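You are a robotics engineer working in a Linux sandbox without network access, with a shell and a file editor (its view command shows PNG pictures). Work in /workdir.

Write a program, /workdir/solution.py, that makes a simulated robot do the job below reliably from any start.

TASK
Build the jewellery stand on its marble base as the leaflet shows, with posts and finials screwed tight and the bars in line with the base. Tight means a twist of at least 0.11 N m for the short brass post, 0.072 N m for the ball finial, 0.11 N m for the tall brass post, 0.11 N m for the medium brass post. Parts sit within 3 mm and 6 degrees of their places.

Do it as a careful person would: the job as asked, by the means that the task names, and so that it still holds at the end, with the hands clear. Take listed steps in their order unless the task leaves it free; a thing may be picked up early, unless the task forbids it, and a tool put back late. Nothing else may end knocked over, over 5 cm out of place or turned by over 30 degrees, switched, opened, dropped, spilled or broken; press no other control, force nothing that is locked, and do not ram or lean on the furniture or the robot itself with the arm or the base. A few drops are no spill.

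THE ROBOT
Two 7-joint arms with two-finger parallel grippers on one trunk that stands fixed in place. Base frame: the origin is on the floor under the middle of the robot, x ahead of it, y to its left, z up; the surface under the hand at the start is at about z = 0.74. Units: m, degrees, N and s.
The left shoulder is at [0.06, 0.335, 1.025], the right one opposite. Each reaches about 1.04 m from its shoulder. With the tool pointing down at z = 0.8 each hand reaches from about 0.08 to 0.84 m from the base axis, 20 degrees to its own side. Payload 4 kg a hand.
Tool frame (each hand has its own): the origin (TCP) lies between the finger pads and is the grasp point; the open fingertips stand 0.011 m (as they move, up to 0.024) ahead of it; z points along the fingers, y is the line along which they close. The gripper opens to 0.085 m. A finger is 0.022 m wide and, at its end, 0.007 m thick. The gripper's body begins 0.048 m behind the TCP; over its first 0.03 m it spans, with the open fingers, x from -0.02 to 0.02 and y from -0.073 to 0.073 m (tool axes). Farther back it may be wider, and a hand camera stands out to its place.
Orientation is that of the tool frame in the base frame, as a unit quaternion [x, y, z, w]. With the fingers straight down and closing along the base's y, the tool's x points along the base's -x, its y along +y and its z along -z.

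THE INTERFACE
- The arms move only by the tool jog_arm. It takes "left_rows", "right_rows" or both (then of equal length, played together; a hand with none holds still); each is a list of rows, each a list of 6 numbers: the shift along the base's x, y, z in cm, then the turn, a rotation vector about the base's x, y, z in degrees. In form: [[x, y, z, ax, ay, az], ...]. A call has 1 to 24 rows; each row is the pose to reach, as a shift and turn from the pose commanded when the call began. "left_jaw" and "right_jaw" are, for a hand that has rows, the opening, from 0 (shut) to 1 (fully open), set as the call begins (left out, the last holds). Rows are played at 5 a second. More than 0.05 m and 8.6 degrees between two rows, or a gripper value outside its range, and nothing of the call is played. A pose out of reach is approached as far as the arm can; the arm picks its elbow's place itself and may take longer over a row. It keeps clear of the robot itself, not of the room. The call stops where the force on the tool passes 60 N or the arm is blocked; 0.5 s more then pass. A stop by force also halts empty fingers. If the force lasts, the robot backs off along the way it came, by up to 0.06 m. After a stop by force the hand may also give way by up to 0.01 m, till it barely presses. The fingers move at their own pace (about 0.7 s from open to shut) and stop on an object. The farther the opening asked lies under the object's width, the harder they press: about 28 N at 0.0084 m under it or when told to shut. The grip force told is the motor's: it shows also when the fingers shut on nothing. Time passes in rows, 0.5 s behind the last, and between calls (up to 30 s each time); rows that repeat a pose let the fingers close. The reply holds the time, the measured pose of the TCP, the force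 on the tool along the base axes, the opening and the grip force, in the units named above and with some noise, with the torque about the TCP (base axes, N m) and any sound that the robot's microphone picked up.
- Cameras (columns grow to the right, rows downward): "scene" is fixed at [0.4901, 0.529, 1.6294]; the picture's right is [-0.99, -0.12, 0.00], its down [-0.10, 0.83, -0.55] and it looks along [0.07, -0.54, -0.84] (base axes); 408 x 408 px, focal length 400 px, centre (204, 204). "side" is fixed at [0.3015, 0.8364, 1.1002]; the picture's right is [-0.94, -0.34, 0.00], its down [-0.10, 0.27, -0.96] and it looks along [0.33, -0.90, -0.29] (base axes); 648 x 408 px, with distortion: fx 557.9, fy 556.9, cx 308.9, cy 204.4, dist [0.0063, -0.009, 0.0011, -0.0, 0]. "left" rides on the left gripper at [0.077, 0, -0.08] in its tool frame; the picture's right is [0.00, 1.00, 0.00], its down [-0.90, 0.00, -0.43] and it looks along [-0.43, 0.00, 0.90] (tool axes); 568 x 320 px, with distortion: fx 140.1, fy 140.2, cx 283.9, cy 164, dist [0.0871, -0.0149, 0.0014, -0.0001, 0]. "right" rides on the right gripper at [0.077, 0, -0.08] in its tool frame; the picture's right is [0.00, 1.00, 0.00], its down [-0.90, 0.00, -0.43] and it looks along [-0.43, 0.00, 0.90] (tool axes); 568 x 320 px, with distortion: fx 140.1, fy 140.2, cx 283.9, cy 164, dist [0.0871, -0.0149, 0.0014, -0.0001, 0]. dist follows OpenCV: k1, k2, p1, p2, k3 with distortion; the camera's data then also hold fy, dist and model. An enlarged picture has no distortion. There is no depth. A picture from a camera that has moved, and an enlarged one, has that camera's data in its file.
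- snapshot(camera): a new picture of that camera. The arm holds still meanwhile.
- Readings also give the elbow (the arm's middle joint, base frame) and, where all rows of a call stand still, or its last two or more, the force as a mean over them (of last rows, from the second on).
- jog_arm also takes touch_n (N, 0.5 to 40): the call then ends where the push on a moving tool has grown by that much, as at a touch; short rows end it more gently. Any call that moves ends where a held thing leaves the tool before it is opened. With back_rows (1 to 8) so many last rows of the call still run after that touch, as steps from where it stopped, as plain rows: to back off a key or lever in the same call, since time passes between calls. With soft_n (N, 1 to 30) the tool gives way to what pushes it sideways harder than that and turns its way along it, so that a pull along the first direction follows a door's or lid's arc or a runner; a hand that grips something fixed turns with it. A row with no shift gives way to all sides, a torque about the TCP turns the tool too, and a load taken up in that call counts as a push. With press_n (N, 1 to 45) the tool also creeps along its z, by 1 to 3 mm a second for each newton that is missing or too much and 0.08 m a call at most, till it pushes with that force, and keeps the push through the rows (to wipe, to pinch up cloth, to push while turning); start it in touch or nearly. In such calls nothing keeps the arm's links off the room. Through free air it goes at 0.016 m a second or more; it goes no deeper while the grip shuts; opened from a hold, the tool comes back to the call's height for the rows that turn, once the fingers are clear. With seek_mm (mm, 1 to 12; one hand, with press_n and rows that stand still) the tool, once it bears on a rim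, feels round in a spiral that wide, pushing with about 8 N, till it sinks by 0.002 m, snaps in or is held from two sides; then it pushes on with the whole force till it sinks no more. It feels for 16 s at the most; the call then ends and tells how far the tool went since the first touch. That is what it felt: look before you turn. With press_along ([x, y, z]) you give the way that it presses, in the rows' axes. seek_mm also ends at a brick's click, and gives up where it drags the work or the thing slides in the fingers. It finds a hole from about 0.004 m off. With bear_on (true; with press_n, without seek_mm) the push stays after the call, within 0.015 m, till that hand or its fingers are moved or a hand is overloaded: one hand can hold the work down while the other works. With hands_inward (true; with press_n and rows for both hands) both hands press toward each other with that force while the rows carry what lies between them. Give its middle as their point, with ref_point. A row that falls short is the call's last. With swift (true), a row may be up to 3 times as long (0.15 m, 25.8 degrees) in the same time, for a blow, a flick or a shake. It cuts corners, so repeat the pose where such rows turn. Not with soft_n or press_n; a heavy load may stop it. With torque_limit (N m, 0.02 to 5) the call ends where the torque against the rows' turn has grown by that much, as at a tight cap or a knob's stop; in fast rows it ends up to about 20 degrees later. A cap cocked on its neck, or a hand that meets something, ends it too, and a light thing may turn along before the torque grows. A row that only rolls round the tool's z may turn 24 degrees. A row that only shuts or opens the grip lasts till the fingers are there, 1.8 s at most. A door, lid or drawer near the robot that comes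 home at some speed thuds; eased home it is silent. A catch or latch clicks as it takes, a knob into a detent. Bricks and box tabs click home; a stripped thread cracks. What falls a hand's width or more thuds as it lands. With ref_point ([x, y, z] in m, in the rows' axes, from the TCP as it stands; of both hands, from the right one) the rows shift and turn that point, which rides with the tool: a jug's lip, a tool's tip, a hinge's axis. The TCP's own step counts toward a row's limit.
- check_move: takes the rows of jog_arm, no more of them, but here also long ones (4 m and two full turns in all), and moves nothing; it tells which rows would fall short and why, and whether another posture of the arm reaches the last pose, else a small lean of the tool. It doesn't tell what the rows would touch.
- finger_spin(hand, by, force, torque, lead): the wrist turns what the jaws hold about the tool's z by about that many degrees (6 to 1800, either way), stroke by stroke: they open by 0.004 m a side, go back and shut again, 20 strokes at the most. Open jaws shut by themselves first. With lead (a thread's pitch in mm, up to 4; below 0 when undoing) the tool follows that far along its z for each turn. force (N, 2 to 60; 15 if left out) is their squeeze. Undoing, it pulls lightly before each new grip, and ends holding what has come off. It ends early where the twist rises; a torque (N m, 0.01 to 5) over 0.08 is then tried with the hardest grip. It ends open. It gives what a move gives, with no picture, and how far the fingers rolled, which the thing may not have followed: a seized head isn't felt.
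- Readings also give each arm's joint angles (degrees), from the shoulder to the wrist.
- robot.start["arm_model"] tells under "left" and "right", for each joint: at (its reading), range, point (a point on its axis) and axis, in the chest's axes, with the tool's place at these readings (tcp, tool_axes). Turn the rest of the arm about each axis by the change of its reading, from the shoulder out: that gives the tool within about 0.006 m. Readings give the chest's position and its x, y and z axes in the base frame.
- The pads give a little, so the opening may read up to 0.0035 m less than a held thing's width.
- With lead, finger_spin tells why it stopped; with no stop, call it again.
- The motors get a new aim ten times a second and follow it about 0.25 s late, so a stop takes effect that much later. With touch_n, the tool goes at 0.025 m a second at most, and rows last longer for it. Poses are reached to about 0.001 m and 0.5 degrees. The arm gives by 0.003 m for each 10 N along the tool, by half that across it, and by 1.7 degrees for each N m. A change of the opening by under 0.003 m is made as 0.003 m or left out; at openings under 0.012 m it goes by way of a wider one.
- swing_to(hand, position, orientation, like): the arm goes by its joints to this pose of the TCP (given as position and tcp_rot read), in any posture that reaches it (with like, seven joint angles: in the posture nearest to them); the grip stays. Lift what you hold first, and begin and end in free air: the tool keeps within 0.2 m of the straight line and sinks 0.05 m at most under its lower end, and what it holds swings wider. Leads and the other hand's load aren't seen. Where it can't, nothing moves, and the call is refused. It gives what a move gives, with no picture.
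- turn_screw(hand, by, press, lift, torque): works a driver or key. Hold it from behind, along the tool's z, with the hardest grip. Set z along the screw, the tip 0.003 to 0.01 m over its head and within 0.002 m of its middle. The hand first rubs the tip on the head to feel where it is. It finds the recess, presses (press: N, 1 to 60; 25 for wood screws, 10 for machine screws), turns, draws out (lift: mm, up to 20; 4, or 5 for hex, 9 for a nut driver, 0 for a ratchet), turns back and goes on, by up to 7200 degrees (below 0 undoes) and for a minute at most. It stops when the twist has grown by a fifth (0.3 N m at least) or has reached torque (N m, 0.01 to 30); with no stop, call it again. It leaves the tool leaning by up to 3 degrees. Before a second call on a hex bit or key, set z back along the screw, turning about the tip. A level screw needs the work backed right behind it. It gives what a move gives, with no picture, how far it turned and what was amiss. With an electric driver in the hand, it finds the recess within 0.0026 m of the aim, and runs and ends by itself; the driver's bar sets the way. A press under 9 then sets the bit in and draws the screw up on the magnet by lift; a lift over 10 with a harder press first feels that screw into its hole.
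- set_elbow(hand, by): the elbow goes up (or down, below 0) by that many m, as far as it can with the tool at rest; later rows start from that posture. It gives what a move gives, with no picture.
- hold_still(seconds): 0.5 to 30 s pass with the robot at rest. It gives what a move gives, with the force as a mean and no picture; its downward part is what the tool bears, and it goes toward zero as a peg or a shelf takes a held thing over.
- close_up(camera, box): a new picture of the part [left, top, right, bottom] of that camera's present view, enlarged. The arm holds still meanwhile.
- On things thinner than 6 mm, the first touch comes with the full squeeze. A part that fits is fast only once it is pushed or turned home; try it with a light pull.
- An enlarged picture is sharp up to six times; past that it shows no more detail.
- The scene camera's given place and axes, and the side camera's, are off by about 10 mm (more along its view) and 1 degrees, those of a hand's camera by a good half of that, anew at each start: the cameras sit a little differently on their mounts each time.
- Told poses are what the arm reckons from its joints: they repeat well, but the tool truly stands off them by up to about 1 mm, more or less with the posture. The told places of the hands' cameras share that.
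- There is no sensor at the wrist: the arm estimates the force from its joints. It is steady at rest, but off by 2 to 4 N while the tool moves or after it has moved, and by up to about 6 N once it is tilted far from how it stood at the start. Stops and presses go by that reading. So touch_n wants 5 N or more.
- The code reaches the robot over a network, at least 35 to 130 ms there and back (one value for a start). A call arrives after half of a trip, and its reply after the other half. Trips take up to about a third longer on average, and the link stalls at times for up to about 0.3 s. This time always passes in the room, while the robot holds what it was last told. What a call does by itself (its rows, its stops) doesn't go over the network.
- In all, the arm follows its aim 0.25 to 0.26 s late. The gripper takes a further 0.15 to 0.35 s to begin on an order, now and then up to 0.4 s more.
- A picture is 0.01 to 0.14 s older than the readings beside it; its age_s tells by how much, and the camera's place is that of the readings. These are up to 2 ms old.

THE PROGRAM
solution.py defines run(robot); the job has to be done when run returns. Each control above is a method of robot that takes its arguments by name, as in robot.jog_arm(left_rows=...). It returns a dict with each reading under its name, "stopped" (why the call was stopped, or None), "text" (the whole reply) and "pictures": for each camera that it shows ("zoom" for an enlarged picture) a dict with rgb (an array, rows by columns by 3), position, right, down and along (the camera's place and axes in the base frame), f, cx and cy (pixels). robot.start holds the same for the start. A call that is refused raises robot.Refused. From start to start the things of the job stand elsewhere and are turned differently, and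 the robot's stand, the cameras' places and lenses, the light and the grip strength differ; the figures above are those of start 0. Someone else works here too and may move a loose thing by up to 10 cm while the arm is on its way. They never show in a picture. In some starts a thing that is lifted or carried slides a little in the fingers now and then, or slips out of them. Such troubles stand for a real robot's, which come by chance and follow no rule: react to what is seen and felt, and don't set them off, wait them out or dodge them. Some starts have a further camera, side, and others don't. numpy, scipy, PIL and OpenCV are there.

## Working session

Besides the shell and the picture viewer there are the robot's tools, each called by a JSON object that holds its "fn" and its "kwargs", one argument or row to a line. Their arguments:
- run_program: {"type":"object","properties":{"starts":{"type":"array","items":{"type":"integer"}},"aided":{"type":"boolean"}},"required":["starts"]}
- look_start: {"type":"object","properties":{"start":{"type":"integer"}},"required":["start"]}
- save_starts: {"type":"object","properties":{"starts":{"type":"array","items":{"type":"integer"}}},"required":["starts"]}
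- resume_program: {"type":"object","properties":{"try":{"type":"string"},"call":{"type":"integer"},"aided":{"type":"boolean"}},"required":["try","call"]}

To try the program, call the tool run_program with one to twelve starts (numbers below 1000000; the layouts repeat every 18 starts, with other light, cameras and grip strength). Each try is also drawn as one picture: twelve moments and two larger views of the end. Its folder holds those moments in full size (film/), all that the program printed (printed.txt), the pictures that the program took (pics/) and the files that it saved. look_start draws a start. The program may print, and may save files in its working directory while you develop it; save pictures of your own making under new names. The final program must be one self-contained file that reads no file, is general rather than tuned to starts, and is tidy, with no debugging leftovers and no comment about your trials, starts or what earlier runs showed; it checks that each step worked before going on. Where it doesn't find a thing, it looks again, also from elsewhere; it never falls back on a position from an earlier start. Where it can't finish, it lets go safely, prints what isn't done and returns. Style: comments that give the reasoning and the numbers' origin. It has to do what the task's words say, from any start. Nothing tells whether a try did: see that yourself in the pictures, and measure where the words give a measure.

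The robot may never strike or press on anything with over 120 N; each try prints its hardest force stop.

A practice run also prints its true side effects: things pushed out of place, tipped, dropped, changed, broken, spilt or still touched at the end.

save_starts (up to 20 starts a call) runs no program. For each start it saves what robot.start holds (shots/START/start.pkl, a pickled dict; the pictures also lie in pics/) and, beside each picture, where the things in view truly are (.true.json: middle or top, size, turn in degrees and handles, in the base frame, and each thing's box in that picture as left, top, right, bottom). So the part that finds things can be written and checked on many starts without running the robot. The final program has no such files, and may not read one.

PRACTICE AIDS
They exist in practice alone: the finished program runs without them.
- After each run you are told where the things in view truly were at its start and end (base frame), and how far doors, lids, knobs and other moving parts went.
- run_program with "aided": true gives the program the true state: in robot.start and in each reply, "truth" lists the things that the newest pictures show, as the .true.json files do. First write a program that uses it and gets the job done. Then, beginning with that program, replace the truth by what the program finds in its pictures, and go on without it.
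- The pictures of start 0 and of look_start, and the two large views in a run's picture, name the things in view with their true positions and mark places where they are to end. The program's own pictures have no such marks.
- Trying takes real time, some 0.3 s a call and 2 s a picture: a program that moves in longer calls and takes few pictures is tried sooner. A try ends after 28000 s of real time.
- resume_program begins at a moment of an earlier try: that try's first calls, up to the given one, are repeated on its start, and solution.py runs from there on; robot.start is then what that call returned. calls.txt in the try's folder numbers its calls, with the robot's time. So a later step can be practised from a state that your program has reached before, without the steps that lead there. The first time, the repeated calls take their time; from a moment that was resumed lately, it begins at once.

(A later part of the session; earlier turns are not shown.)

```bash
cd /workdir && cat dev/story.py; cat dev/fail.py; cat dev/calls.py; for s in 90 103 93 94 96; do echo == $s; grep -n -m1 -B6 -A4 "collar slipped" runs/029_start$s/log.txt | cut -c1-220; done
```

```text
import sys,re
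for run in sys.argv[1:]:
    out=[]; cur=None
    for l in open(run+'/log.txt'):
        l=l[14:].strip()
        if l.startswith('STEP'): cur=None
        if l.startswith('DROP'):
            m=re.match(r'DROP (.*) from \[(.*)\]',l); p=[float(x) for x in m[2].split()]; cur=[f"{m[1]}@{p[2]:.2f}:"]; out.append(cur); cur.append(''); cur.pop()
        elif cur is not None:
            if l.startswith('FETCHED'): m=re.search(r'tilt (\S+) > (\S+)',l); cur.append('F'+(f'({m[1]}>{m[2]})' if m[1]!=m[2] else ''))
            elif l.startswith('SET DOWN'): cur.append('up' if 'upright' in l else 'lay')
            elif l.startswith('INSERTED'): cur.append('IN' if 'True' in l else 'no')
            elif l.startswith('PRINT'):
                t=next((v for k,v in (('slipped','slip'),('fell short','SHORT'),('no hand','NOHAND'),('not where','WHERE'),('not meet','MEET'),('FAILED','FAILED'),('clear way','WAY'),('not sit','SIT'),('come to stand','LOOP'),('built','')) if k in l),l[6:50])
                if len(cur)>1 or t!='slip': cur.append(t)
            elif l.startswith('at ') and 'LYING' in l and '~' not in cur: cur.append('~')
    print(run[9:],' | '.join(' '.join(c[:14]) for c in out))
# fail.py RUN:regex ... : overview crop of the due part at the survey before the n-th matching trouble
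exec(open('dev/lib.py').read())
import re
ims=[]
for a in sys.argv[1:]:
    run,pat,*k=a.split(':'); lines=open(f'runs/{run}/log.txt').read().split('\n'); L=load(run)
    i=[i for i,l in enumerate(lines) if 'PRINT' in l and re.search(pat,l)][int(k[0]) if k else 0]
    s=max(j for j in range(i) if 'SURVEY' in lines[j]); n=int(re.match(r'\[\s*(\d+)',lines[s])[1]); z=sum(c[0]=='close_up' for c in L['calls'][:n])
    print(a,lines[s+1][13:260]); word=pat.split()[-1]
    m=re.search(word+r'(?: LYING)? \[([^\]]*)\]',lines[s+1]); p=np.array(m[1].split(),float)
    V=[mkview(L,j) for j in range(z-11,z+1)]; V=[v for v in V if (np.abs(v.pixels(p)-[284,160])<[240,130]).all() and not v.hidden()[tuple(v.pixels(p)[::-1].astype(int))]]
    V.sort(key=lambda v:length((v.place-p)[:2]))
    for v in V[:2]:
        c=v.pixels(p); ims.append(cv2.resize(cv2.getRectSubPix(v.rgb,(140,140),tuple(map(float,c))),None,fx=2,fy=2,interpolation=cv2.INTER_CUBIC))
    ims+=[ims[0]*0]*(len(ims)%2)
montage(ims,'tmp/a.png',4)
import sys,pickle,numpy as np
from scipy.spatial.transform import Rotation
np.set_printoptions(precision=1,suppress=True,linewidth=200)
L=pickle.load(open(f'runs/{sys.argv[1]}/log.pkl','rb'))
for rng in sys.argv[2:]:
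  a,b=map(int,rng.split('-')); side='left'
  for i in range(a,b+1):
    n,k,r=L['calls'][i-1][:3]
    side='left' if 'left_rows' in k or 'left' in (k.get('hand'),k.get('camera')) else 'right'
    if side+'_position' not in r: print(i,n); continue
    rows=k.get(side+'_rows'); e=Rotation.from_matrix(Rotation.from_quat(r[side+'_tcp_rot']).as_matrix()@np.diag([-1,1,-1])).as_euler('ZYX',degrees=True)
    print(i,side[0],(len(rows),np.array(rows[-1])*[10,10,10,1,1,1]) if rows else n,{a.replace(side+'_',''):round(b,2) if isinstance(b,float) else b for a,b in k.items() if 'rows' not in a},'->',np.array(r[side+'_position'])*1000,e,'F',np.array(r[side+'_force']),'w',r[side+'_grip_width'],r[side+'_finger_force'],(r['stopped'] or '')[:24],'j7',r[side+'_joint angles'][6] if 'j' in sys.argv[0] else '')
== 90
23-[ 130  173.8]   at collar z44 [0.94 0.95] [200 200] moved [ 0.3  0.  -0.1] 
24-[ 134  177.7]   at_load collar z45 [0.96] [133] moved [ 0.2 -0.3 -0.6] 
25-[ 135  178.7] FETCHED collar left tilt 0 > 0 shift 0 roll 0 bite 14.0 yaw 270 w 0.0304
26-[ 141  185.7]   at stud z47 [0.96 1.  ] [96 76] moved [ 0.5  0.7 -0.7] 
27-[ 143  187.3]   at_load collar z48 [1.] [121] moved [-0.  -0.4 -0.2] 
28-[ 145  190.0]     stopped in row 1 (left hand): TOUCH ([0.6123, -0.0974, 0.7946], [-3.2, 3.2, 7.4])
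29:[ 145  190.0] PRINT Trouble: the collar slipped out of the fingers.
30-[ 172  220.7]   e_marble brass z60 [0.91 0.89 0.84 0.89 0.89 0.86 0.78 0.82 0.88 0.92 0.86 0.83] [ 44 150 134 166 147  36  32 103 143 170 140  18] moved [-0.3  0.2  0. ] 
31-[ 172  220.7] SURVEY [0.5731 0.0107] -0.0 [('tray', [0.616, 0.29], 0), ('tray', [0.62, -0.27], -1), ('leaflet', [0.781, 0.146], -2)]
32-[ 172  220.7]    collar [ 0.612 -0.097  0.765] 
33-[ 176  249.4]   at collar z62 [0.98 0.82] [200 200] moved [-0.9 -0.1 -0. ] 
== 103
12-[  80  136.1] INSERTED True [ 0.5 -0.2  0. ]
13-[  88  143.1]   at collar z34 [0.94 0.96] [200 200] moved [ 0.9  0.4 -0.1] 
14-[  89  144.4] STEP 3 the middle collar
15-[  95  149.4]   at collar z36 [0.9 0.9] [200 200] moved [-0.1  0.2 -0.1] 
16-[  99  154.2]   at_load collar z37 [0.9] [143] moved [ 0.7 -0.5 -1.1] 
17-[ 100  155.8]     stopped in row 3 (left hand): the held thing left the tool ([0.5838, 0.2927, 0.8006], [1.5, -0.6, -2.9])
18:[ 100  155.8] PRINT Trouble: the collar slipped out of the fingers.
19-[ 127  186.1]   e_marble brass z49 [0.96 0.84 0.93 0.86 0.9  0.94 0.   0.85 0.91 0.71 0.68 0.  ] [ 56 141 135 141 128  54   5 113 148 158 112   0] moved [-0.5 -0.1  0. ] 
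20-[ 127  186.1] SURVEY [0.6223 0.0101] -0.0 [('tray', [0.664, 0.29], -2), ('tray', [0.668, -0.27], 1), ('leaflet', [0.834, 0.009], 0)]
21-[ 127  186.1]    collar [0.584 0.293 0.75 ] 
22-[ 133  216.1]   at collar z51 [0.92 0.92] [200 200] moved [ 0.3  0.  -0.4] 
== 93
21-[ 111  162.6] INSERTED True [ 0.3  0.1 -0.4]
22-[ 121  172.1]   at collar z42 [0.94 0.96] [200 200] moved [ 0.3  0.2 -0.2] 
23-[ 122  173.3] STEP 4 the right collar
24-[ 129  180.3]   at collar z44 [0.96 0.94] [200 200] moved [ 0.3  0.1 -0.1] 
25-[ 133  184.5]   at_load collar z45 [0.98] [132] moved [ 0.2 -0.3 -0.3] 
26-[ 134  185.8]     stopped in row 2 (left hand): the held thing left the tool ([0.5749, 0.2711, 0.8013], [-0.6, 0.4, -1.9])
27:[ 134  185.8] PRINT Trouble: the collar slipped out of the fingers.
28-[ 161  216.8]   e_marble brass z57 [0.98 0.92 0.97 0.96 0.95 0.93 0.   0.98 0.95 0.86 0.76 0.  ] [ 66 178 158 171 187  68   0 115 168 177 119   0] moved [-0.4  0.1  0. ] 
29-[ 161  216.8] SURVEY [0.6231 0.0603] -0.0 [('tray', [0.656, 0.328], -1), ('tray', [0.67, -0.22], 1), ('leaflet', [0.822, 0.136], 0)]
30-[ 161  216.8]    collar [0.576 0.271 0.75 ] 
31-[ 167  247.8]   at collar z59 [0.88 0.94] [200 200] moved [ 0.2 -0.1 -0.2] 
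== 94
13-[  89  149.1]   at collar z34 [0.95 0.96] [200 200] moved [-0.  -0.7 -0.2] 
14-[  90  150.5] STEP 3 the middle collar
15-[  97  157.0]   at collar z36 [0.92 0.95] [200 200] moved [-0.1  0.3 -0. ] 
16-[ 101  161.4]   at_load collar z37 [0.92] [145] moved [ 0.  -0.  -0.6] 
17-[ 102  162.7] FETCHED collar left tilt 6 > 6 shift 0 roll 0 bite 14.0 yaw 225 w 0.0316
18-[ 106  167.8]     stopped in row 5 (left hand): the held thing left the tool ([0.6457, -0.0675, 0.8191], [0.5, 0.7, -0.5])
19:[ 106  167.8] PRINT Trouble: the collar slipped out of the fingers.
20-[ 133  197.7]   e_marble brass z50 [0.   0.82 0.86 0.87 0.8  0.   0.78 0.92 0.95 0.91 0.79 0.73] [  0 105 139 147  94   0  73 145 133 140 154  70] moved [-0.   0.1  0. ] 
21-[ 133  197.7] SURVEY [ 0.6228 -0.04  ] -0.1 [('tray', [0.65, 0.24], 0), ('tray', [0.67, -0.32], -1), ('leaflet', [0.804, 0.011], 1)]
22-[ 133  197.7]    collar [ 0.651 -0.085  0.765] 
23-[ 138  227.6]   at collar z52 [0.94 0.95] [200 200] moved [ 0.5  0.3 -0.1] 
== 96
13-[  88  137.3]   at collar z34 [0.96 0.98] [200 200] moved [-0.2 -0.4 -0.5] 
14-[  89  138.6] STEP 3 the middle collar
15-[  96  145.5]   at collar z36 [0.92 0.94] [200 200] moved [ 0.6  0.3 -0.4] 
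16-[ 100  149.1]   at_load collar z37 [0.94] [143] moved [ 0.1 -0.2 -0.9] 
17-[ 101  150.3] FETCHED collar left tilt 0 > 0 shift 0 roll 0 bite 14.0 yaw 225 w 0.0316
18-[ 103  152.9]     stopped in row 6 (left hand): the held thing left the tool ([0.5683, -0.0132, 0.8164], [1.5, 0.5, 0.4])
19:[ 103  152.9] PRINT Trouble: the collar slipped out of the fingers.
20-[ 130  180.8]   e_marble brass z49 [0.   0.96 0.86 0.93 0.97 0.   0.87 0.89 0.87 0.96 0.95 0.89] [  0  77 125 148  72   0  68 129 115 132 150  75] moved [-0.5  0.7  0. ] 
21-[ 130  180.8] SURVEY [ 0.5725 -0.0895] -0.0 [('tray', [0.602, 0.18], 1), ('tray', [0.62, -0.368], 1), ('leaflet', [0.782, -0.009], -1)]
22-[ 130  180.8]    collar [0.557 0.066 0.745] 
23-[ 137  215.7]   at collar z51 [0.9  0.94] [200 156] moved [ 0.8 -0.8  0.6] 
```

```bash
cd /workdir && sed -n '/STEP 11/,$p' runs/029_start103/log.txt | cut -c1-230
```

```text
[ 480  768.1] STEP 11 the left finial, tight and with its bar in line
[ 486  778.7]   at finial z124 [0.98 0.99] [201 164] moved [ 0.4  0.  -0.3] 
[ 490  783.7]   at_load finial z125 [0.97] [139] moved [ 0.1 -0.3 -0.5] 
[ 491  785.2] FETCHED finial left tilt 0 > 0 shift 0 roll 0 bite 6.0 yaw 270 w 0.0212
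[ 496  789.9]   at post's end z127 [0.98 0.72] [57 54] moved [ 1.5  0.3 -0.3] 
[ 498  791.0]   at_load finial z128 [0.88] [78] moved [-0.1 -0.3 -0.6] 
[ 500  793.3]     stopped in row 1 (left hand): TOUCH ([0.6601, 0.1179, 0.8809], [3.1, -2.2, -2.0])
[ 502  796.4]     stopped in row 1 (left hand): TOUCH ([0.6601, 0.1179, 0.8807], [0.3, -1.5, -3.3])
[ 502  796.4]   holds True
[ 502  796.4] INSERTED True [ 0.2 -0.1 -0.6]
[ 508  803.3]   at finial z130 [0.99 0.99] [160 131] moved [ 0.2 -0.3 -0.2] 
[ 508  803.3]   stroke left (np.int64(150), np.int64(25))
[ 514  810.9]   at finial z132 [0.98 1.  ] [162 131] moved [ 0.  -0.1 -0.3] 
[ 607  971.3]     fingers rolled: 1.0 | strokes: 2 | stopped: the twist at the wrist rose to the torque asked for
[ 608  972.1]   tight True
[ 609  973.2]   stroke left (np.int64(150), np.int64(25))
[ 613  976.5]   skew -16.6 
[ 621  991.2]   stroke left (np.int64(150), np.int64(25))
[ 626  997.8]   at finial z136 [0.97 0.98] [157 125] moved [-0.1  0.2 -0.3] 
[ 629 1013.2]     fingers rolled: 2.0 | strokes: 2 | stopped: the twist at the wrist rose to the torque asked for
[ 630 1014.1]   tight True
[ 631 1015.1]   stroke left (np.int64(150), np.int64(25))
[ 635 1018.3]   skew -6.2 
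[ 643 1033.8]   stroke left (np.int64(150), np.int64(25))
[ 648 1040.5]   at finial z140 [0.97 0.96] [156 125] moved [-0.   0.1 -0.3] 
[ 651 1055.9]     fingers rolled: 1.0 | strokes: 2 | stopped: the twist at the wrist rose to the torque asked for
[ 652 1057.0]   tight True
[ 653 1058.0]   stroke left (np.int64(150), np.int64(25))
[ 657 1061.3]   skew -7.9 
[ 665 1076.1]   stroke left (np.int64(150), np.int64(25))
[ 670 1083.0]   at finial z144 [0.98 0.96] [157 125] moved [ 0.2 -0.3 -0.2] 
[ 673 1099.0]     fingers rolled: 2.0 | strokes: 2 | stopped: the twist at the wrist rose to the torque asked for
[ 674 1100.0]   tight True
[ 675 1101.0]   stroke left (np.int64(150), np.int64(25))
[ 679 1104.2]   skew -5.5 
[ 686 1118.1]   stroke left (np.int64(150), np.int64(25))
[ 691 1124.8]   at finial z148 [0.99 0.98] [148 126] moved [-0.1  0.1 -0.3] 
[ 694 1140.7]     fingers rolled: 2.0 | strokes: 2 | stopped: the twist at the wrist rose to the torque asked for
[ 695 1141.7]   tight True
[ 696 1142.7]   stroke left (np.int64(150), np.int64(25))
[ 700 1146.0]   skew -4.4 
[ 708 1161.0]   stroke left (np.int64(150), np.int64(25))
[ 713 1168.0]   at finial z152 [0.99 0.98] [148 125] moved [-0.  -0.1 -0.2] 
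[ 716 1184.1]     fingers rolled: 2.0 | strokes: 2 | stopped: the twist at the wrist rose to the torque asked for
[ 717 1185.2]   tight True
[ 718 1186.2]   stroke left (np.int64(150), np.int64(25))
[ 722 1189.5]   skew -3.4 
[ 730 1204.6] PRINT Trouble: the bar on the short post does not stay in line.
[ 757 1232.9]   e_marble brass z166 [0.96 0.91 0.83 0.8  0.93 0.83 0.   0.92 0.83 0.7  0.77 0.  ] [ 51 199 183 329 230  48   2 159 213 345 213   0] moved [-0.  -0.2  0. ] 
[ 757 1232.9] SURVEY [0.6223 0.0101] -0.0 [('tray', [0.664, 0.29], -2), ('tray', [0.67, -0.27], 1), ('leaflet', [0.834, 0.01], -1)]
[ 757 1232.9]    
[ 757 1232.9]   stroke left (np.int64(150), np.int64(25))
[ 763 1257.3]   at finial z168 [0.99 0.98] [148 125] moved [ 0.1  0.  -0.1] 
[ 766 1273.7]     fingers rolled: 1.0 | strokes: 2 | stopped: the twist at the wrist rose to the torque asked for
[ 767 1274.6]   tight True
[ 768 1275.6]   stroke left (np.int64(150), np.int64(25))
[ 772 1278.8]   skew -0.8 
[ 773 1280.3] STEP 12 the right finial, tight and with its bar in line
[ 779 1287.1]   at finial z172 [1.   0.98] [178 173] moved [ 1.1  0.4 -0.3] 
[ 783 1291.2]   at_load finial z173 [0.98] [133] moved [ 0.2  0.2 -0.6] 
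[ 784 1292.7] FETCHED finial left tilt 12 > 12 shift 0 roll 0 bite 6.0 yaw 105 w 0.0208
[ 791 1300.4]   at post's end z175 [0.91 0.76] [56 42] moved [ 1.8 -0.5 -0.2] 
[ 793 1301.6]   at_load finial z176 [0.98] [42] moved [ 0.3  0.2 -0.3] 
[ 795 1304.0]     stopped in row 1 (left hand): TOUCH ([0.6585, -0.0951, 0.9155], [3.8, -0.1, -0.1])
[ 797 1307.2]     stopped in row 1 (left hand): TOUCH ([0.66, -0.0932, 0.9155], [2.3, -0.9, -4.0])
[ 797 1307.2]   holds True
[ 797 1307.2] INSERTED True [-0.3 -0.1 -0.5]
[ 803 1313.3]   at finial z178 [1.  0.9] [141 115] moved [-0.1  0.1 -0.4] 
[ 803 1313.3]   stroke right (np.int64(350), np.int64(55))
[ 810 1327.8]   at finial z180 [0.91 1.  ] [182 153] moved [-1.3  0.3 -0.3] 
[ 853 1452.5]     fingers rolled: 40.0 | strokes: 2
[ 855 1468.5]     fingers rolled: 28.0 | strokes: 2 | stopped: the twist at the wrist rose to the torque asked for
[ 856 1470.2]   tight True
[ 857 1471.2]   stroke right (np.int64(350), np.int64(55))
[ 861 1474.8]   skew -17.8 
[ 868 1492.4]   stroke right (np.int64(350), np.int64(55))
[ 874 1503.5]   at finial z184 [0.9 1. ] [171 146] moved [-0.2  0.1 -0. ] 
[ 877 1519.0]     fingers rolled: 2.0 | strokes: 2 | stopped: the twist at the wrist rose to the torque asked for
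[ 878 1520.0]   tight True
[ 879 1521.0]   stroke right (np.int64(350), np.int64(55))
[ 883 1524.5]   skew -0.3 
[ 884 1526.0] STEP 13 the middle finial, tight and with its bar in line
[ 891 1537.8]   at finial z188 [0.99 0.99] [197 165] moved [ 0.6  0.4 -0.2] 
[ 895 1541.8]   at_load finial z189 [1.] [134] moved [-0.1  0.2 -0.6] 
[ 896 1543.4]     stopped in row 2 (left hand): the held thing left the tool ([0.6623, 0.2906, 0.8062], [2.5, -0.7, -2.5])
[ 896 1543.4] PRINT Trouble: the finial slipped out of the fingers.
[ 923 1570.6]   e_marble brass z201 [0.92 0.8  0.84 0.81 0.91 0.88 0.   0.94 0.89 0.72 0.77 0.  ] [ 50 196 212 359 221  49   5 169 217 366 228   0] moved [ 0.  -0.2  0. ] 
[ 923 1570.6] SURVEY [0.6223 0.0101] -0.0 [('tray', [0.664, 0.29], -2), ('tray', [0.67, -0.27], 1), ('leaflet', [0.833, 0.011], -1)]
[ 923 1570.6]    finial [0.663 0.289 0.757] 
[ 929 1590.9]   at finial z203 [0.98 1.  ] [193 162] moved [ 0.7  0.5 -0.2] 
[ 933 1595.9]   at_load finial z204 [0.99] [136] moved [ 0.1  0.2 -0.5] 
[ 934 1597.3] FETCHED finial left tilt 6 > 6 shift 0 roll 0 bite 6.0 yaw 150 w 0.0212
[ 938 1602.2]     heard: thud | stopped in row 1 (left hand): the held thing left the tool ([0.6122, -0.0099, 0.9673], [2.7, -1.3, -3.6])
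[ 938 1602.2] PRINT Trouble: the finial slipped out of the fingers.
[ 965 1633.8]   e_marble brass z217 [0.9  0.93 0.85 0.84 0.96 0.79 0.   0.89 0.88 0.75 0.79 0.  ] [ 49 194 211 361 227  48   0 167 221 366 231   0] moved [ 0.1 -0.2  0. ] 
[ 965 1633.8] SURVEY [0.6223 0.0101] -0.0 [('tray', [0.664, 0.29], -2), ('tray', [0.67, -0.27], 1), ('leaflet', [0.833, 0.01], -1)]
[ 965 1633.8]    finial [ 0.608 -0.01   0.772] 
[ 971 1663.4]   at finial LYING -173 pitch 18.0 z219 [0.76 0.9 ] [193 172] moved [ 0.5 -1.1 -2.4] 
[ 976 1669.5]   at finial LYING -138 pitch -14.9 z221 [0.7  0.94] [200 201] moved [-0.2  0.5 -0.9] 
[ 984 1688.3]   at finial LYING -147 pitch -29.1 z223 [0.94 0.88] [194 139] moved [ 1.5  0.2 -0.1] 
[ 989 1694.2]   at_load finial z224 [0.76] [112] moved [1.3 0.7 0. ] 
[ 990 1695.3] FETCHED finial left tilt -34 > 62 shift 0 roll 0 bite 4.0 yaw 33 w 0.022
[ 990 1695.3] PRINT Trouble: there is no clear way for the left hand.
[ 993 1700.8]     stopped in row 1 (left hand): TOUCH ([0.4723, -0.0165, 0.767], [0.6, -1.3, -1.2])
[ 995 1703.3] SET DOWN finial [ 0.492 -0.004  0.757] lying
[1023 1738.1]   e_marble brass z236 [0.94 0.91 0.83 0.82 0.91 0.88 0.   0.91 0.89 0.71 0.81 0.  ] [ 49 196 212 363 223  48   0 171 219 364 232   0] moved [ 0.1 -0.2  0. ] 
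[1023 1738.1] SURVEY [0.6223 0.0101] -0.0 [('tray', [0.664, 0.29], -2), ('tray', [0.67, -0.27], 1), ('leaflet', [0.834, 0.01], 0)]
[1023 1738.1]    finial [ 0.487 -0.004  0.752] 
[1028 1760.2]   at finial LYING -138 pitch 30.2 z238 [0.92 0.66] [204 165] moved [-0.8 -0.5 -2.5] 
[1034 1774.5]   at finial LYING -129 pitch 12.0 z240 [0.76 0.99] [149 170] moved [ 1.8  0.8 -0. ] 
[1040 1787.0]   at finial LYING -119 pitch -27.9 z242 [1.   0.97] [224 228] moved [-0.1 -0.1  3.5] 
[1047 1800.7]   at finial LYING -119 pitch -27.9 z244 [0.96 0.96] [229 213] moved [-1.3 -0.2  1.8] 
[1051 1805.4]   at_load finial z245 [0.88] [155] moved [0.  0.4 2.3] 
[1052 1806.6] FETCHED finial right tilt -42 > 67 shift 0 roll 0 bite 2.9 yaw 61 w 0.0212
[1057 1816.7]     stopped in row 1 (right hand): TOUCH ([0.4721, 0.007, 0.7635], [-3.5, 2.0, 3.0])
[1058 1817.8]     stopped in row 1 (right hand): TOUCH ([0.472, 0.0072, 0.7631], [-4.7, 0.7, 1.7])
[1060 1819.8] SET DOWN finial [ 0.482 -0.01   0.74 ] upright
[1061 1821.2] PRINT Trouble: there is no clear way for the right hand.
[1063 1823.8] PRINT Trouble: there is no clear way for the right hand.
[1065 1826.0] PRINT Trouble: there is no clear way for the right hand.
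[1065 1826.0] PRINT Not done: the middle finial, tight and with its bar in line; the pink cone; the teal cone; the cream cone; the pot; the lid; the last check of the right bar; the last check of the middle bar; the last check of 
[1067 1828.5] cpu 161 rss 294
```

```bash
cd /workdir && for d in runs/027_* runs/029_*; do echo -n "${d:5}: "; grep -E "STEP (11|12|13|19|20|21)|skew" $d/log.txt | sed -E 's/.*STEP ([0-9]+).*/|\1:/; s/.*skew (\S+).*/\1/' | tr '\n' ' '; echo; done
```

```text
027_start73: |11: -19.4 -0.7 |12: -11.9 -5.3 -3.9 -3.7 -3.0 -0.4 |13: -16.3 -0.2 |19: -0.0 |20: -0.0 |21: -0.3 
027_start74: |11: -17.6 -0.7 |12: -9.9 0.2 |13: -11.4 -3.5 -5.0 -1.3 |19: 0.3 |20: -1.1 |21: -0.6 
027_start75: |11: -19.0 -0.0 |12: -20.4 -0.3 |13: -15.5 -0.6 |19: -0.1 |20: -0.7 |21: 0.5 
027_start76: |11: -20.2 -0.2 |12: -12.1 -6.0 -1.4 |13: -9.9 -8.9 -1.6 |19: -1.2 |20: -1.6 |21: 0.2 
027_start78: |11: -17.3 -0.4 |12: -9.9 -9.6 -7.8 -8.0 -7.2 -7.8 -7.9 -8.1 -6.3 -8.7 -2.3 |13: -14.7 -0.5 |19: -2.1 |20: -0.5 |21: 0.1 
027_start79: |11: -17.5 -7.3 -7.4 -6.6 -8.1 -7.1 -6.4 -2.5 |12: -15.2 -4.5 -3.5 -2.5 |13: -14.8 -1.7 |19: -2.4 |20: -1.6 |21: -2.2 
027_start82: |11: -16.3 0.1 |12: -13.6 -0.5 |13: -8.7 -8.3 -5.9 -5.8 -6.8 -7.7 -6.8 -8.2 -3.1 -0.8 |19: -0.1 |20: -0.8 |21: 0.8 
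027_start83: |11: -17.4 -6.5 -6.0 -5.6 -6.1 -4.4 -4.0 -2.8 |12: -14.2 -0.9 |13: -14.2 -1.4 |19: -1.0 |20: -1.4 |21: -2.6 
027_start84: |11: -15.3 -1.6 |12: -13.5 -6.9 -6.8 -0.4 |13: -15.5 -3.1 -1.5 |19: -0.1 |20: -1.5 |21: -1.2 
027_start87: |11: -17.0 -0.7 |12: -11.3 0.1 |13: -18.4 -0.1 |19: 0.3 |20: -0.1 |21: -0.3 
027_start88: |11: -20.8 -0.6 |12: -20.9 -0.2 |13: -19.1 -1.0 |19: 0.1 |20: -1.2 |21: -0.2 
027_start89: |11: -21.1 -0.7 |12: -20.9 -0.1 |13: -20.4 -0.9 |19: 0.3 |20: -0.9 |21: -0.6 
029_start103: |11: -16.6 -6.2 -7.9 -5.5 -4.4 -3.4 -0.8 |12: -17.8 -0.3 |13: 
029_start104: |11: -17.7 -6.9 -2.6 |12: -13.8 -3.9 -2.5 |13: -16.5 -0.7 |19: -1.9 |20: -0.6 |21: -1.9 
029_start90: |11: -20.6 -0.5 |12: -12.2 -9.9 -2.9 |13: -9.8 -3.4 -4.7 -3.1 -5.1 -2.7 |19: -2.8 |20: -2.8 |21: -0.1 
029_start91: |11: -19.1 -0.3 |12: -17.3 -0.2 |13: -17.8 -0.4 |19: 0.1 |20: -0.1 |21: -0.0 
029_start92: |11: -15.3 -6.2 -3.6 -3.5 -2.5 |12: -17.7 -0.1 |13: -14.8 -1.3 |19: 0.2 |20: -1.1 |21: -2.2 
029_start93: |11: -18.1 -0.9 |12: -11.9 -12.7 -5.1 -9.0 -1.4 |13: -14.4 -1.5 |19: -1.3 |20: -1.5 |21: -0.5 
029_start94: |11: -12.1 -9.0 -10.2 -6.3 -2.4 |12: -15.4 -0.7 |13: -23.1 -0.2 |19: -0.6 |20: -0.2 |21: -2.3 
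029_start95: |11: -17.0 -0.7 |12: -19.0 -0.3 |13: -17.1 -0.6 |19: -0.1 |20: -0.3 |21: -0.4 
029_start96: |11: -17.0 -0.1 |12: -14.0 -4.0 -2.5 |13: -13.6 -0.1 |19: -2.4 |20: -0.0 |21: 0.5 
029_start97: |11: -15.8 -4.3 -6.2 -4.9 -4.8 -4.2 -3.4 -3.2 -3.3 -0.8 |12: -18.2 -0.9 |13: -16.6 -0.4 |19: -0.6 |20: -0.2 |21: -0.6 
029_start98: |11: -18.3 -0.1 |12: -15.3 -2.1 |13: -14.8 -1.7 |19: -2.1 |20: -1.8 |21: 0.2 
029_start99: |11: -16.4 -0.5 |12: -20.6 -0.5 |13: -21.1 -0.6 |19: -0.3 |20: -0.6 |21: 0.1 
```

```bash
cd /workdir && sed -n '/STEP 11/,/STEP 14/p' runs/029_start104/log.txt | grep -v "stroke \|e_marble\|SURVEY\|tight True\|fingers rolled" | cut -c1-200; grep -B8 -A8 "pot is not" runs/029_start104/log.txt | cut -c1-200
```

```text
[ 430  641.3] STEP 11 the left finial, tight and with its bar in line
[ 436  651.4]   at finial z106 [1.   0.98] [206 165] moved [-0.1  0.8 -0.3] 
[ 440  655.6]   at_load finial z107 [0.97] [112] moved [ 0.1  0.2 -0.6] 
[ 441  656.8] FETCHED finial left tilt 0 > 0 shift 0 roll 0 bite 6.0 yaw 90 w 0.0211
[ 446  661.0]   at post's end z109 [0.82 0.82] [57 55] moved [ 0.5 -0.2 -0.1] 
[ 448  661.9]   at_load finial z110 [0.69] [114] moved [-0.3 -1.5  1.9] 
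[ 450  664.2]     stopped in row 1 (left hand): TOUCH ([0.6138, 0.1151, 0.882], [1.7, -1.0, 1.0])
[ 452  666.8]   holds False
[ 457  670.7]   at post's end z112 [0.77 0.76] [57 55] moved [ 0.5  0.1 -0.1] 
[ 459  671.9]   at_load finial z113 [0.54] [107] moved [ 0.2 -0.2  2.1] 
[ 461  674.1]     stopped in row 1 (left hand): TOUCH ([0.6136, 0.1158, 0.8816], [1.6, -2.3, 1.3])
[ 464  683.9]     stopped in row 1 (left hand): TOUCH ([0.6106, 0.1168, 0.8791], [-0.8, 1.0, -2.2])
[ 464  683.9]   holds True
[ 464  683.9] INSERTED True [-2.4  0.8 -1.9]
[ 470  688.4]   at finial z115 [0.91 0.98] [170 138] moved [-1.6  1.6 -0.5] 
[ 475  694.3]   at finial z117 [1.   0.99] [158 140] moved [-0.4 -0.2 -0.7] 
[ 574  851.7]   skew -17.7 
[ 586  871.8]   at finial z121 [1.   0.98] [156 134] moved [-0.5  0.  -0.6] 
[ 596  892.4]   skew -6.9 
[ 608  912.7]   at finial z125 [1.   0.98] [156 134] moved [ 0.2 -0.1 -0.6] 
[ 617  934.9]   skew -2.6 
[ 618  936.2] STEP 12 the right finial, tight and with its bar in line
[ 626  945.1]   at finial z129 [0.98 1.  ] [194 165] moved [ 0.4  0.5 -0.3] 
[ 630  949.0]   at_load finial z130 [1.] [138] moved [ 0.1  0.3 -0.2] 
[ 631  950.2] PRINT Trouble: the finial slipped out of the fingers.
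[ 658  977.1]    finial [0.566 0.223 0.757] 
[ 664 1001.6]   at finial LYING -54 pitch 57.2 z144 [0.73 0.76] [203 175] moved [-0.2  0.7 -3.5] 
[ 671 1009.7]   at finial z146 [0.83 0.82] [203 153] moved [ 0.5 -0.1  1.1] 
[ 676 1015.0]   at_load finial z147 [0.81] [141] moved [ 0.4 -1.4  6.7] 
[ 677 1016.0] FETCHED finial left tilt 15 > -30 shift 0 roll 0 bite 6.0 yaw 90 w 0.0208
[ 682 1027.5]     stopped in row 1 (left hand): TOUCH ([0.4244, 0.1416, 0.764], [1.3, 1.0, 1.2])
[ 684 1029.6] SET DOWN finial [0.413 0.117 0.748] lying
[ 690 1041.9]   at finial LYING -162 pitch -2.8 z149 [0.98 0.76] [181 180] moved [ 7.9 -0.4 -0.6] 
[ 696 1053.5]   at finial LYING -104 pitch 7.3 z151 [0.71 0.97] [219 177] moved [-0.1  1.8 -1.1] 
[ 702 1064.7]   at finial LYING -126 pitch -27.9 z153 [0.98 0.97] [192 186] moved [-0.3 -0.9  0.2] 
[ 708 1078.7]   at finial LYING -127 pitch -27.9 z155 [0.98 1.  ] [200 170] moved [ 0.8  0.4 -0.4] 
[ 713 1083.7]   at_load finial z156 [1.] [154] moved [ 0.1 -0.1 -0.7] 
[ 714 1084.9] FETCHED finial left tilt 15 > -26 shift 0 roll 0 bite 6.0 yaw 233 w 0.0216
[ 715 1085.5]     stopped in row 1 (left hand): the held thing left the tool ([0.4185, 0.1246, 0.7989], [1.4, -0.5, -1.8])
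[ 715 1085.5] PRINT Trouble: the finial slipped out of the fingers.
[ 742 1110.9]    finial [0.469 0.087 0.752] 
[ 747 1135.5]   at finial LYING -108 pitch 20.1 z170 [0.93 0.95] [189 186] moved [ 0.4 -1.1 -1.2] 
[ 753 1148.8]   at finial LYING -108 pitch 20.1 z172 [0.95 0.93] [180 169] moved [ 0.7  0.6 -0.5] 
[ 757 1154.0]     stopped in row 1 (left hand): TOUCH ([0.4665, 0.0787, 0.7765], [2.9, -1.0, -1.6])
[ 758 1155.0]     stopped in row 1 (left hand): TOUCH ([0.467, 0.0785, 0.7768], [1.6, -0.6, 0.1])
[ 759 1155.8] PRINT Trouble: the left hand fell short: out of reach.
[ 786 1185.0]    finial [0.469 0.087 0.752] 
[ 792 1211.1]   at finial LYING -109 pitch 18.7 z186 [0.94 0.95] [180 191] moved [ 0.6  0.  -1.6] 
[ 797 1217.1]   at finial LYING -109 pitch 18.7 z188 [0.95 0.96] [174 171] moved [ 0.3 -0.3 -0.4] 
[ 799 1220.3]     stopped in row 1 (left hand): TOUCH ([0.4664, 0.0782, 0.7764], [2.7, -0.7, 0.7])
[ 805 1224.5]   at_load finial z189 [0.91] [150] moved [ 0.6  1.2 -1. ] 
[ 806 1225.8] FETCHED finial left tilt 26 > -40 shift 0 roll 0 bite 5.2 yaw 251 w 0.0208
[ 808 1230.8]     stopped in row 1 (left hand): TOUCH ([0.4136, 0.1011, 0.7683], [3.5, 2.1, 0.5])
[ 809 1231.8]     stopped in row 1 (left hand): TOUCH ([0.4133, 0.1013, 0.7679], [3.0, 2.4, 0.5])
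[ 811 1234.0] SET DOWN finial [0.413 0.09  0.74 ] upright
[ 816 1238.1]   at finial z191 [1. 1.] [193 165] moved [ 0.6 -0.1 -0.5] 
[ 820 1242.0]   at_load finial z192 [1.] [135] moved [ 0.3  0.1 -1. ] 
[ 821 1243.0] FETCHED finial left tilt 6 > 6 shift 0 roll 0 bite 6.0 yaw 270 w 0.0208
[ 828 1252.8]   at post's end z194 [0.83 0.79] [46 53] moved [ 1.1  1.1 -0.3] 
[ 830 1253.9]   at_load finial z195 [1.] [60] moved [ 0.4  0.1 -0.6] 
[ 832 1256.2]     stopped in row 1 (left hand): TOUCH ([0.611, -0.0958, 0.9174], [2.4, 1.5, 1.3])
[ 834 1259.3]     stopped in row 1 (left hand): TOUCH ([0.6117, -0.0949, 0.9177], [1.2, 0.3, -2.2])
[ 834 1259.3]   holds True
[ 834 1259.3] INSERTED True [-0.2 -0.3  0.6]
[ 840 1264.9]   at finial z197 [1. 1.] [114  53] moved [-0.1  0.1 -0.5] 
[ 849 1276.5]   at finial z199 [0.98 0.97] [147 138] moved [ 0.2  0.2 -0.2] 
[ 898 1410.0]   skew -13.8 
[ 909 1424.2]   at finial z203 [0.84 0.98] [154 141] moved [ 0.  -0.2 -0.4] 
[ 919 1443.8]   skew -3.9 
[ 930 1459.1]   at finial z207 [0.94 0.85] [143 133] moved [-0.1  0.3 -0.3] 
[ 939 1481.0]   skew -2.5 
[ 940 1482.3] STEP 13 the middle finial, tight and with its bar in line
[ 947 1490.9]   at finial z211 [1. 1.] [208 164] moved [ 0.4  0.3 -0.4] 
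[ 951 1494.7]   at_load finial z212 [1.] [140] moved [ 0.1  0.1 -0.5] 
[ 952 1495.7] FETCHED finial left tilt 0 > 0 shift 0 roll 0 bite 6.0 yaw 225 w 0.0211
[ 953 1497.1]     stopped in row 4 (left hand): the held thing left the tool ([0.6052, 0.289, 0.9206], [0.3, 0.0, -0.5])
[ 953 1497.1] PRINT Trouble: the finial slipped out of the fingers.
[ 980 1524.2]    finial [0.635 0.232 0.757] 
[ 988 1545.2]   at finial LYING 96 pitch 18.1 z226 [1.   0.99] [210 174] moved [ 0.8  1.8 -1.7] 
[ 993 1552.9]   at finial LYING 96 pitch 18.1 z228 [0.99 0.96] [175 171] moved [-0.1  0.3 -0.5] 
[ 997 1556.8]   at_load finial z229 [0.94] [151] moved [ 0.2  0.2 -0.9] 
[ 998 1558.0] FETCHED finial left tilt 26 > -40 shift 0 roll 0 bite 5.2 yaw 96 w 0.0211
[ 999 1559.3]     stopped in row 3 (left hand): the held thing left the tool ([0.5191, 0.2433, 0.8048], [1.2, 1.1, -0.7])
[ 999 1559.3] PRINT Trouble: the finial slipped out of the fingers.
[1026 1588.2]    finial [0.486 0.218 0.757] 
[1032 1607.7]   at finial LYING 99 pitch -11.8 z243 [0.91 0.97] [206 179] moved [ 0.8  1.9 -1. ] 
[1038 1618.0]   at finial LYING 99 pitch -11.8 z245 [1.   0.96] [197 178] moved [-0.  -0.1 -0.1] 
[1042 1621.7]   at_load finial z246 [0.92] [132] moved [ 0.   0.3 -0.7] 
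[1043 1622.8] FETCHED finial left tilt 0 > -26 shift 0 roll 0 bite 6.0 yaw 84 w 0.0211
[1045 1626.6]     stopped in row 1 (left hand): TOUCH ([0.4107, 0.1218, 0.7678], [1.3, -0.4, 0.0])
[1047 1628.7] SET DOWN finial [0.413 0.117 0.748] lying
[1053 1638.8]   at finial LYING 90 pitch 13.4 z248 [1. 1.] [206 169] moved [ 0.1 -1.  -0.6] 
[1057 1642.9]   at_load finial z249 [0.99] [119] moved [-0.2 -0.1 -0.4] 
[1058 1644.2] FETCHED finial right tilt -26 > 42 shift 0 roll 0 bite 5.2 yaw 271 w 0.0208
[1059 1647.7]     stopped in row 13 (right hand): the held thing left the tool ([0.4187, 0.1009, 0.797], [0.6, 1.0, 1.8])
[1059 1647.7] PRINT Trouble: the finial slipped out of the fingers.
[1087 1679.5]    finial [0.419 0.1   0.752] 
[1093 1702.6]   at finial z263 [1.   0.98] [147 131] moved [-0.2 -0.1 -0.4] 
[1098 1707.5]   at_load finial z264 [1.] [140] moved [-0.2  0.1 -1. ] 
[1099 1708.6] FETCHED finial left tilt 0 > 0 shift 0 roll 0 bite 6.0 yaw 180 w 0.0211
[1103 1712.2]   at post's end z266 [0.83 0.53] [58 38] moved [-0.5 -0.2  0.8] 
[1105 1714.0]   at_load finial z267 [1.] [131] moved [-0.2  0.  -0.7] 
[1107 1716.3]     stopped in row 1 (left hand): TOUCH ([0.612, 0.0108, 0.9507], [2.6, 2.1, -3.2])
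[1109 1718.9]   holds True
[1109 1718.9] INSERTED True [ 0.4  1.6 -0.9]
[1116 1725.3]   at finial z269 [1.   0.98] [ 85 140] moved [ 1.2  1.8 -0.6] 
[1121 1732.3]   at finial z271 [0.94 1.  ] [153 141] moved [ 0.4  0.1 -0.4] 
[1171 1860.0]   skew -16.5 
[1184 1885.2]   at finial z275 [0.99 1.  ] [ 79 111] moved [ 0.  -0.1 -0.5] 
[1194 1906.3]   skew -0.7 
[1195 1907.7] STEP 14 the pink cone
[1272 2006.4] FETCHED cream cone left tilt 30 > 30 shift 0 roll 0 bite 14.0 yaw 150 w 0.0256
[1278 2013.3]   at peg z298 [1. 1.] [61 55] moved [ 0.8  0.6 -0.2] 
[1282 2016.1]   at_load cream cone z299 [0.73] [139] moved [-0.1  0.2 -2.6] 
[1284 2018.9]     stopped in row 1 (left hand): TOUCH ([0.5328, 0.0176, 0.7894], [2.0, -0.3, 0.8])
[1284 2018.9] INSERTED True [ 0.2  0.1 -0.1]
[1290 2024.0]   at cream cone z301 [0.63 0.68] [174 157] moved [ 0.3  0.1 -0.6] 
[1291 2025.2] STEP 17 the pot
[1297 2037.2]   at pot LYING 156 pitch 27.6 z303 [0.28 0.26] [179 188] moved [-11.8   9.4  28.2] 
[1297 2037.2] PRINT Trouble: the pot is not where it was expected.
[1325 2067.8]   e_marble brass z315 [1.   0.79 0.66 0.72 0.85 0.87 0.89 0.75 0.77 0.67 0.79 0.88] [ 35 187 223 321 184  31  45 161 212 289 185  32] moved [0.  0.1 0. ] 
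[1325 2067.8] SURVEY [0.5731 0.01  ] -0.1 [('tray', [0.606, 0.288], -5), ('tray', [0.62, -0.27], 1), ('leaflet', [0.785, 0.01], 0)]
[1325 2067.8]    pot [ 0.675 -0.285  0.758] 
[1330 2086.1]   at pot z317 [1. 1.] [200 200] moved [ 0.1 -0.6 -1.4] 
[1334 2090.3]   at_load pot z318 [0.96] [143] moved [ 0.8 -0.8 -1.6] 
[1335 2091.3] FETCHED pot right tilt 0 > 0 shift 0 roll 0 bite 14.0 yaw 330 w 0.0475
[1343 2101.1]   at ring z320 [0.96 0.63] [200 158] moved [ 2.  -0.5 -1.2] 
[1345 2103.0]   at_load pot z321 [0.89] [140] moved [ 0.8 -0.8 -1.7] 
```

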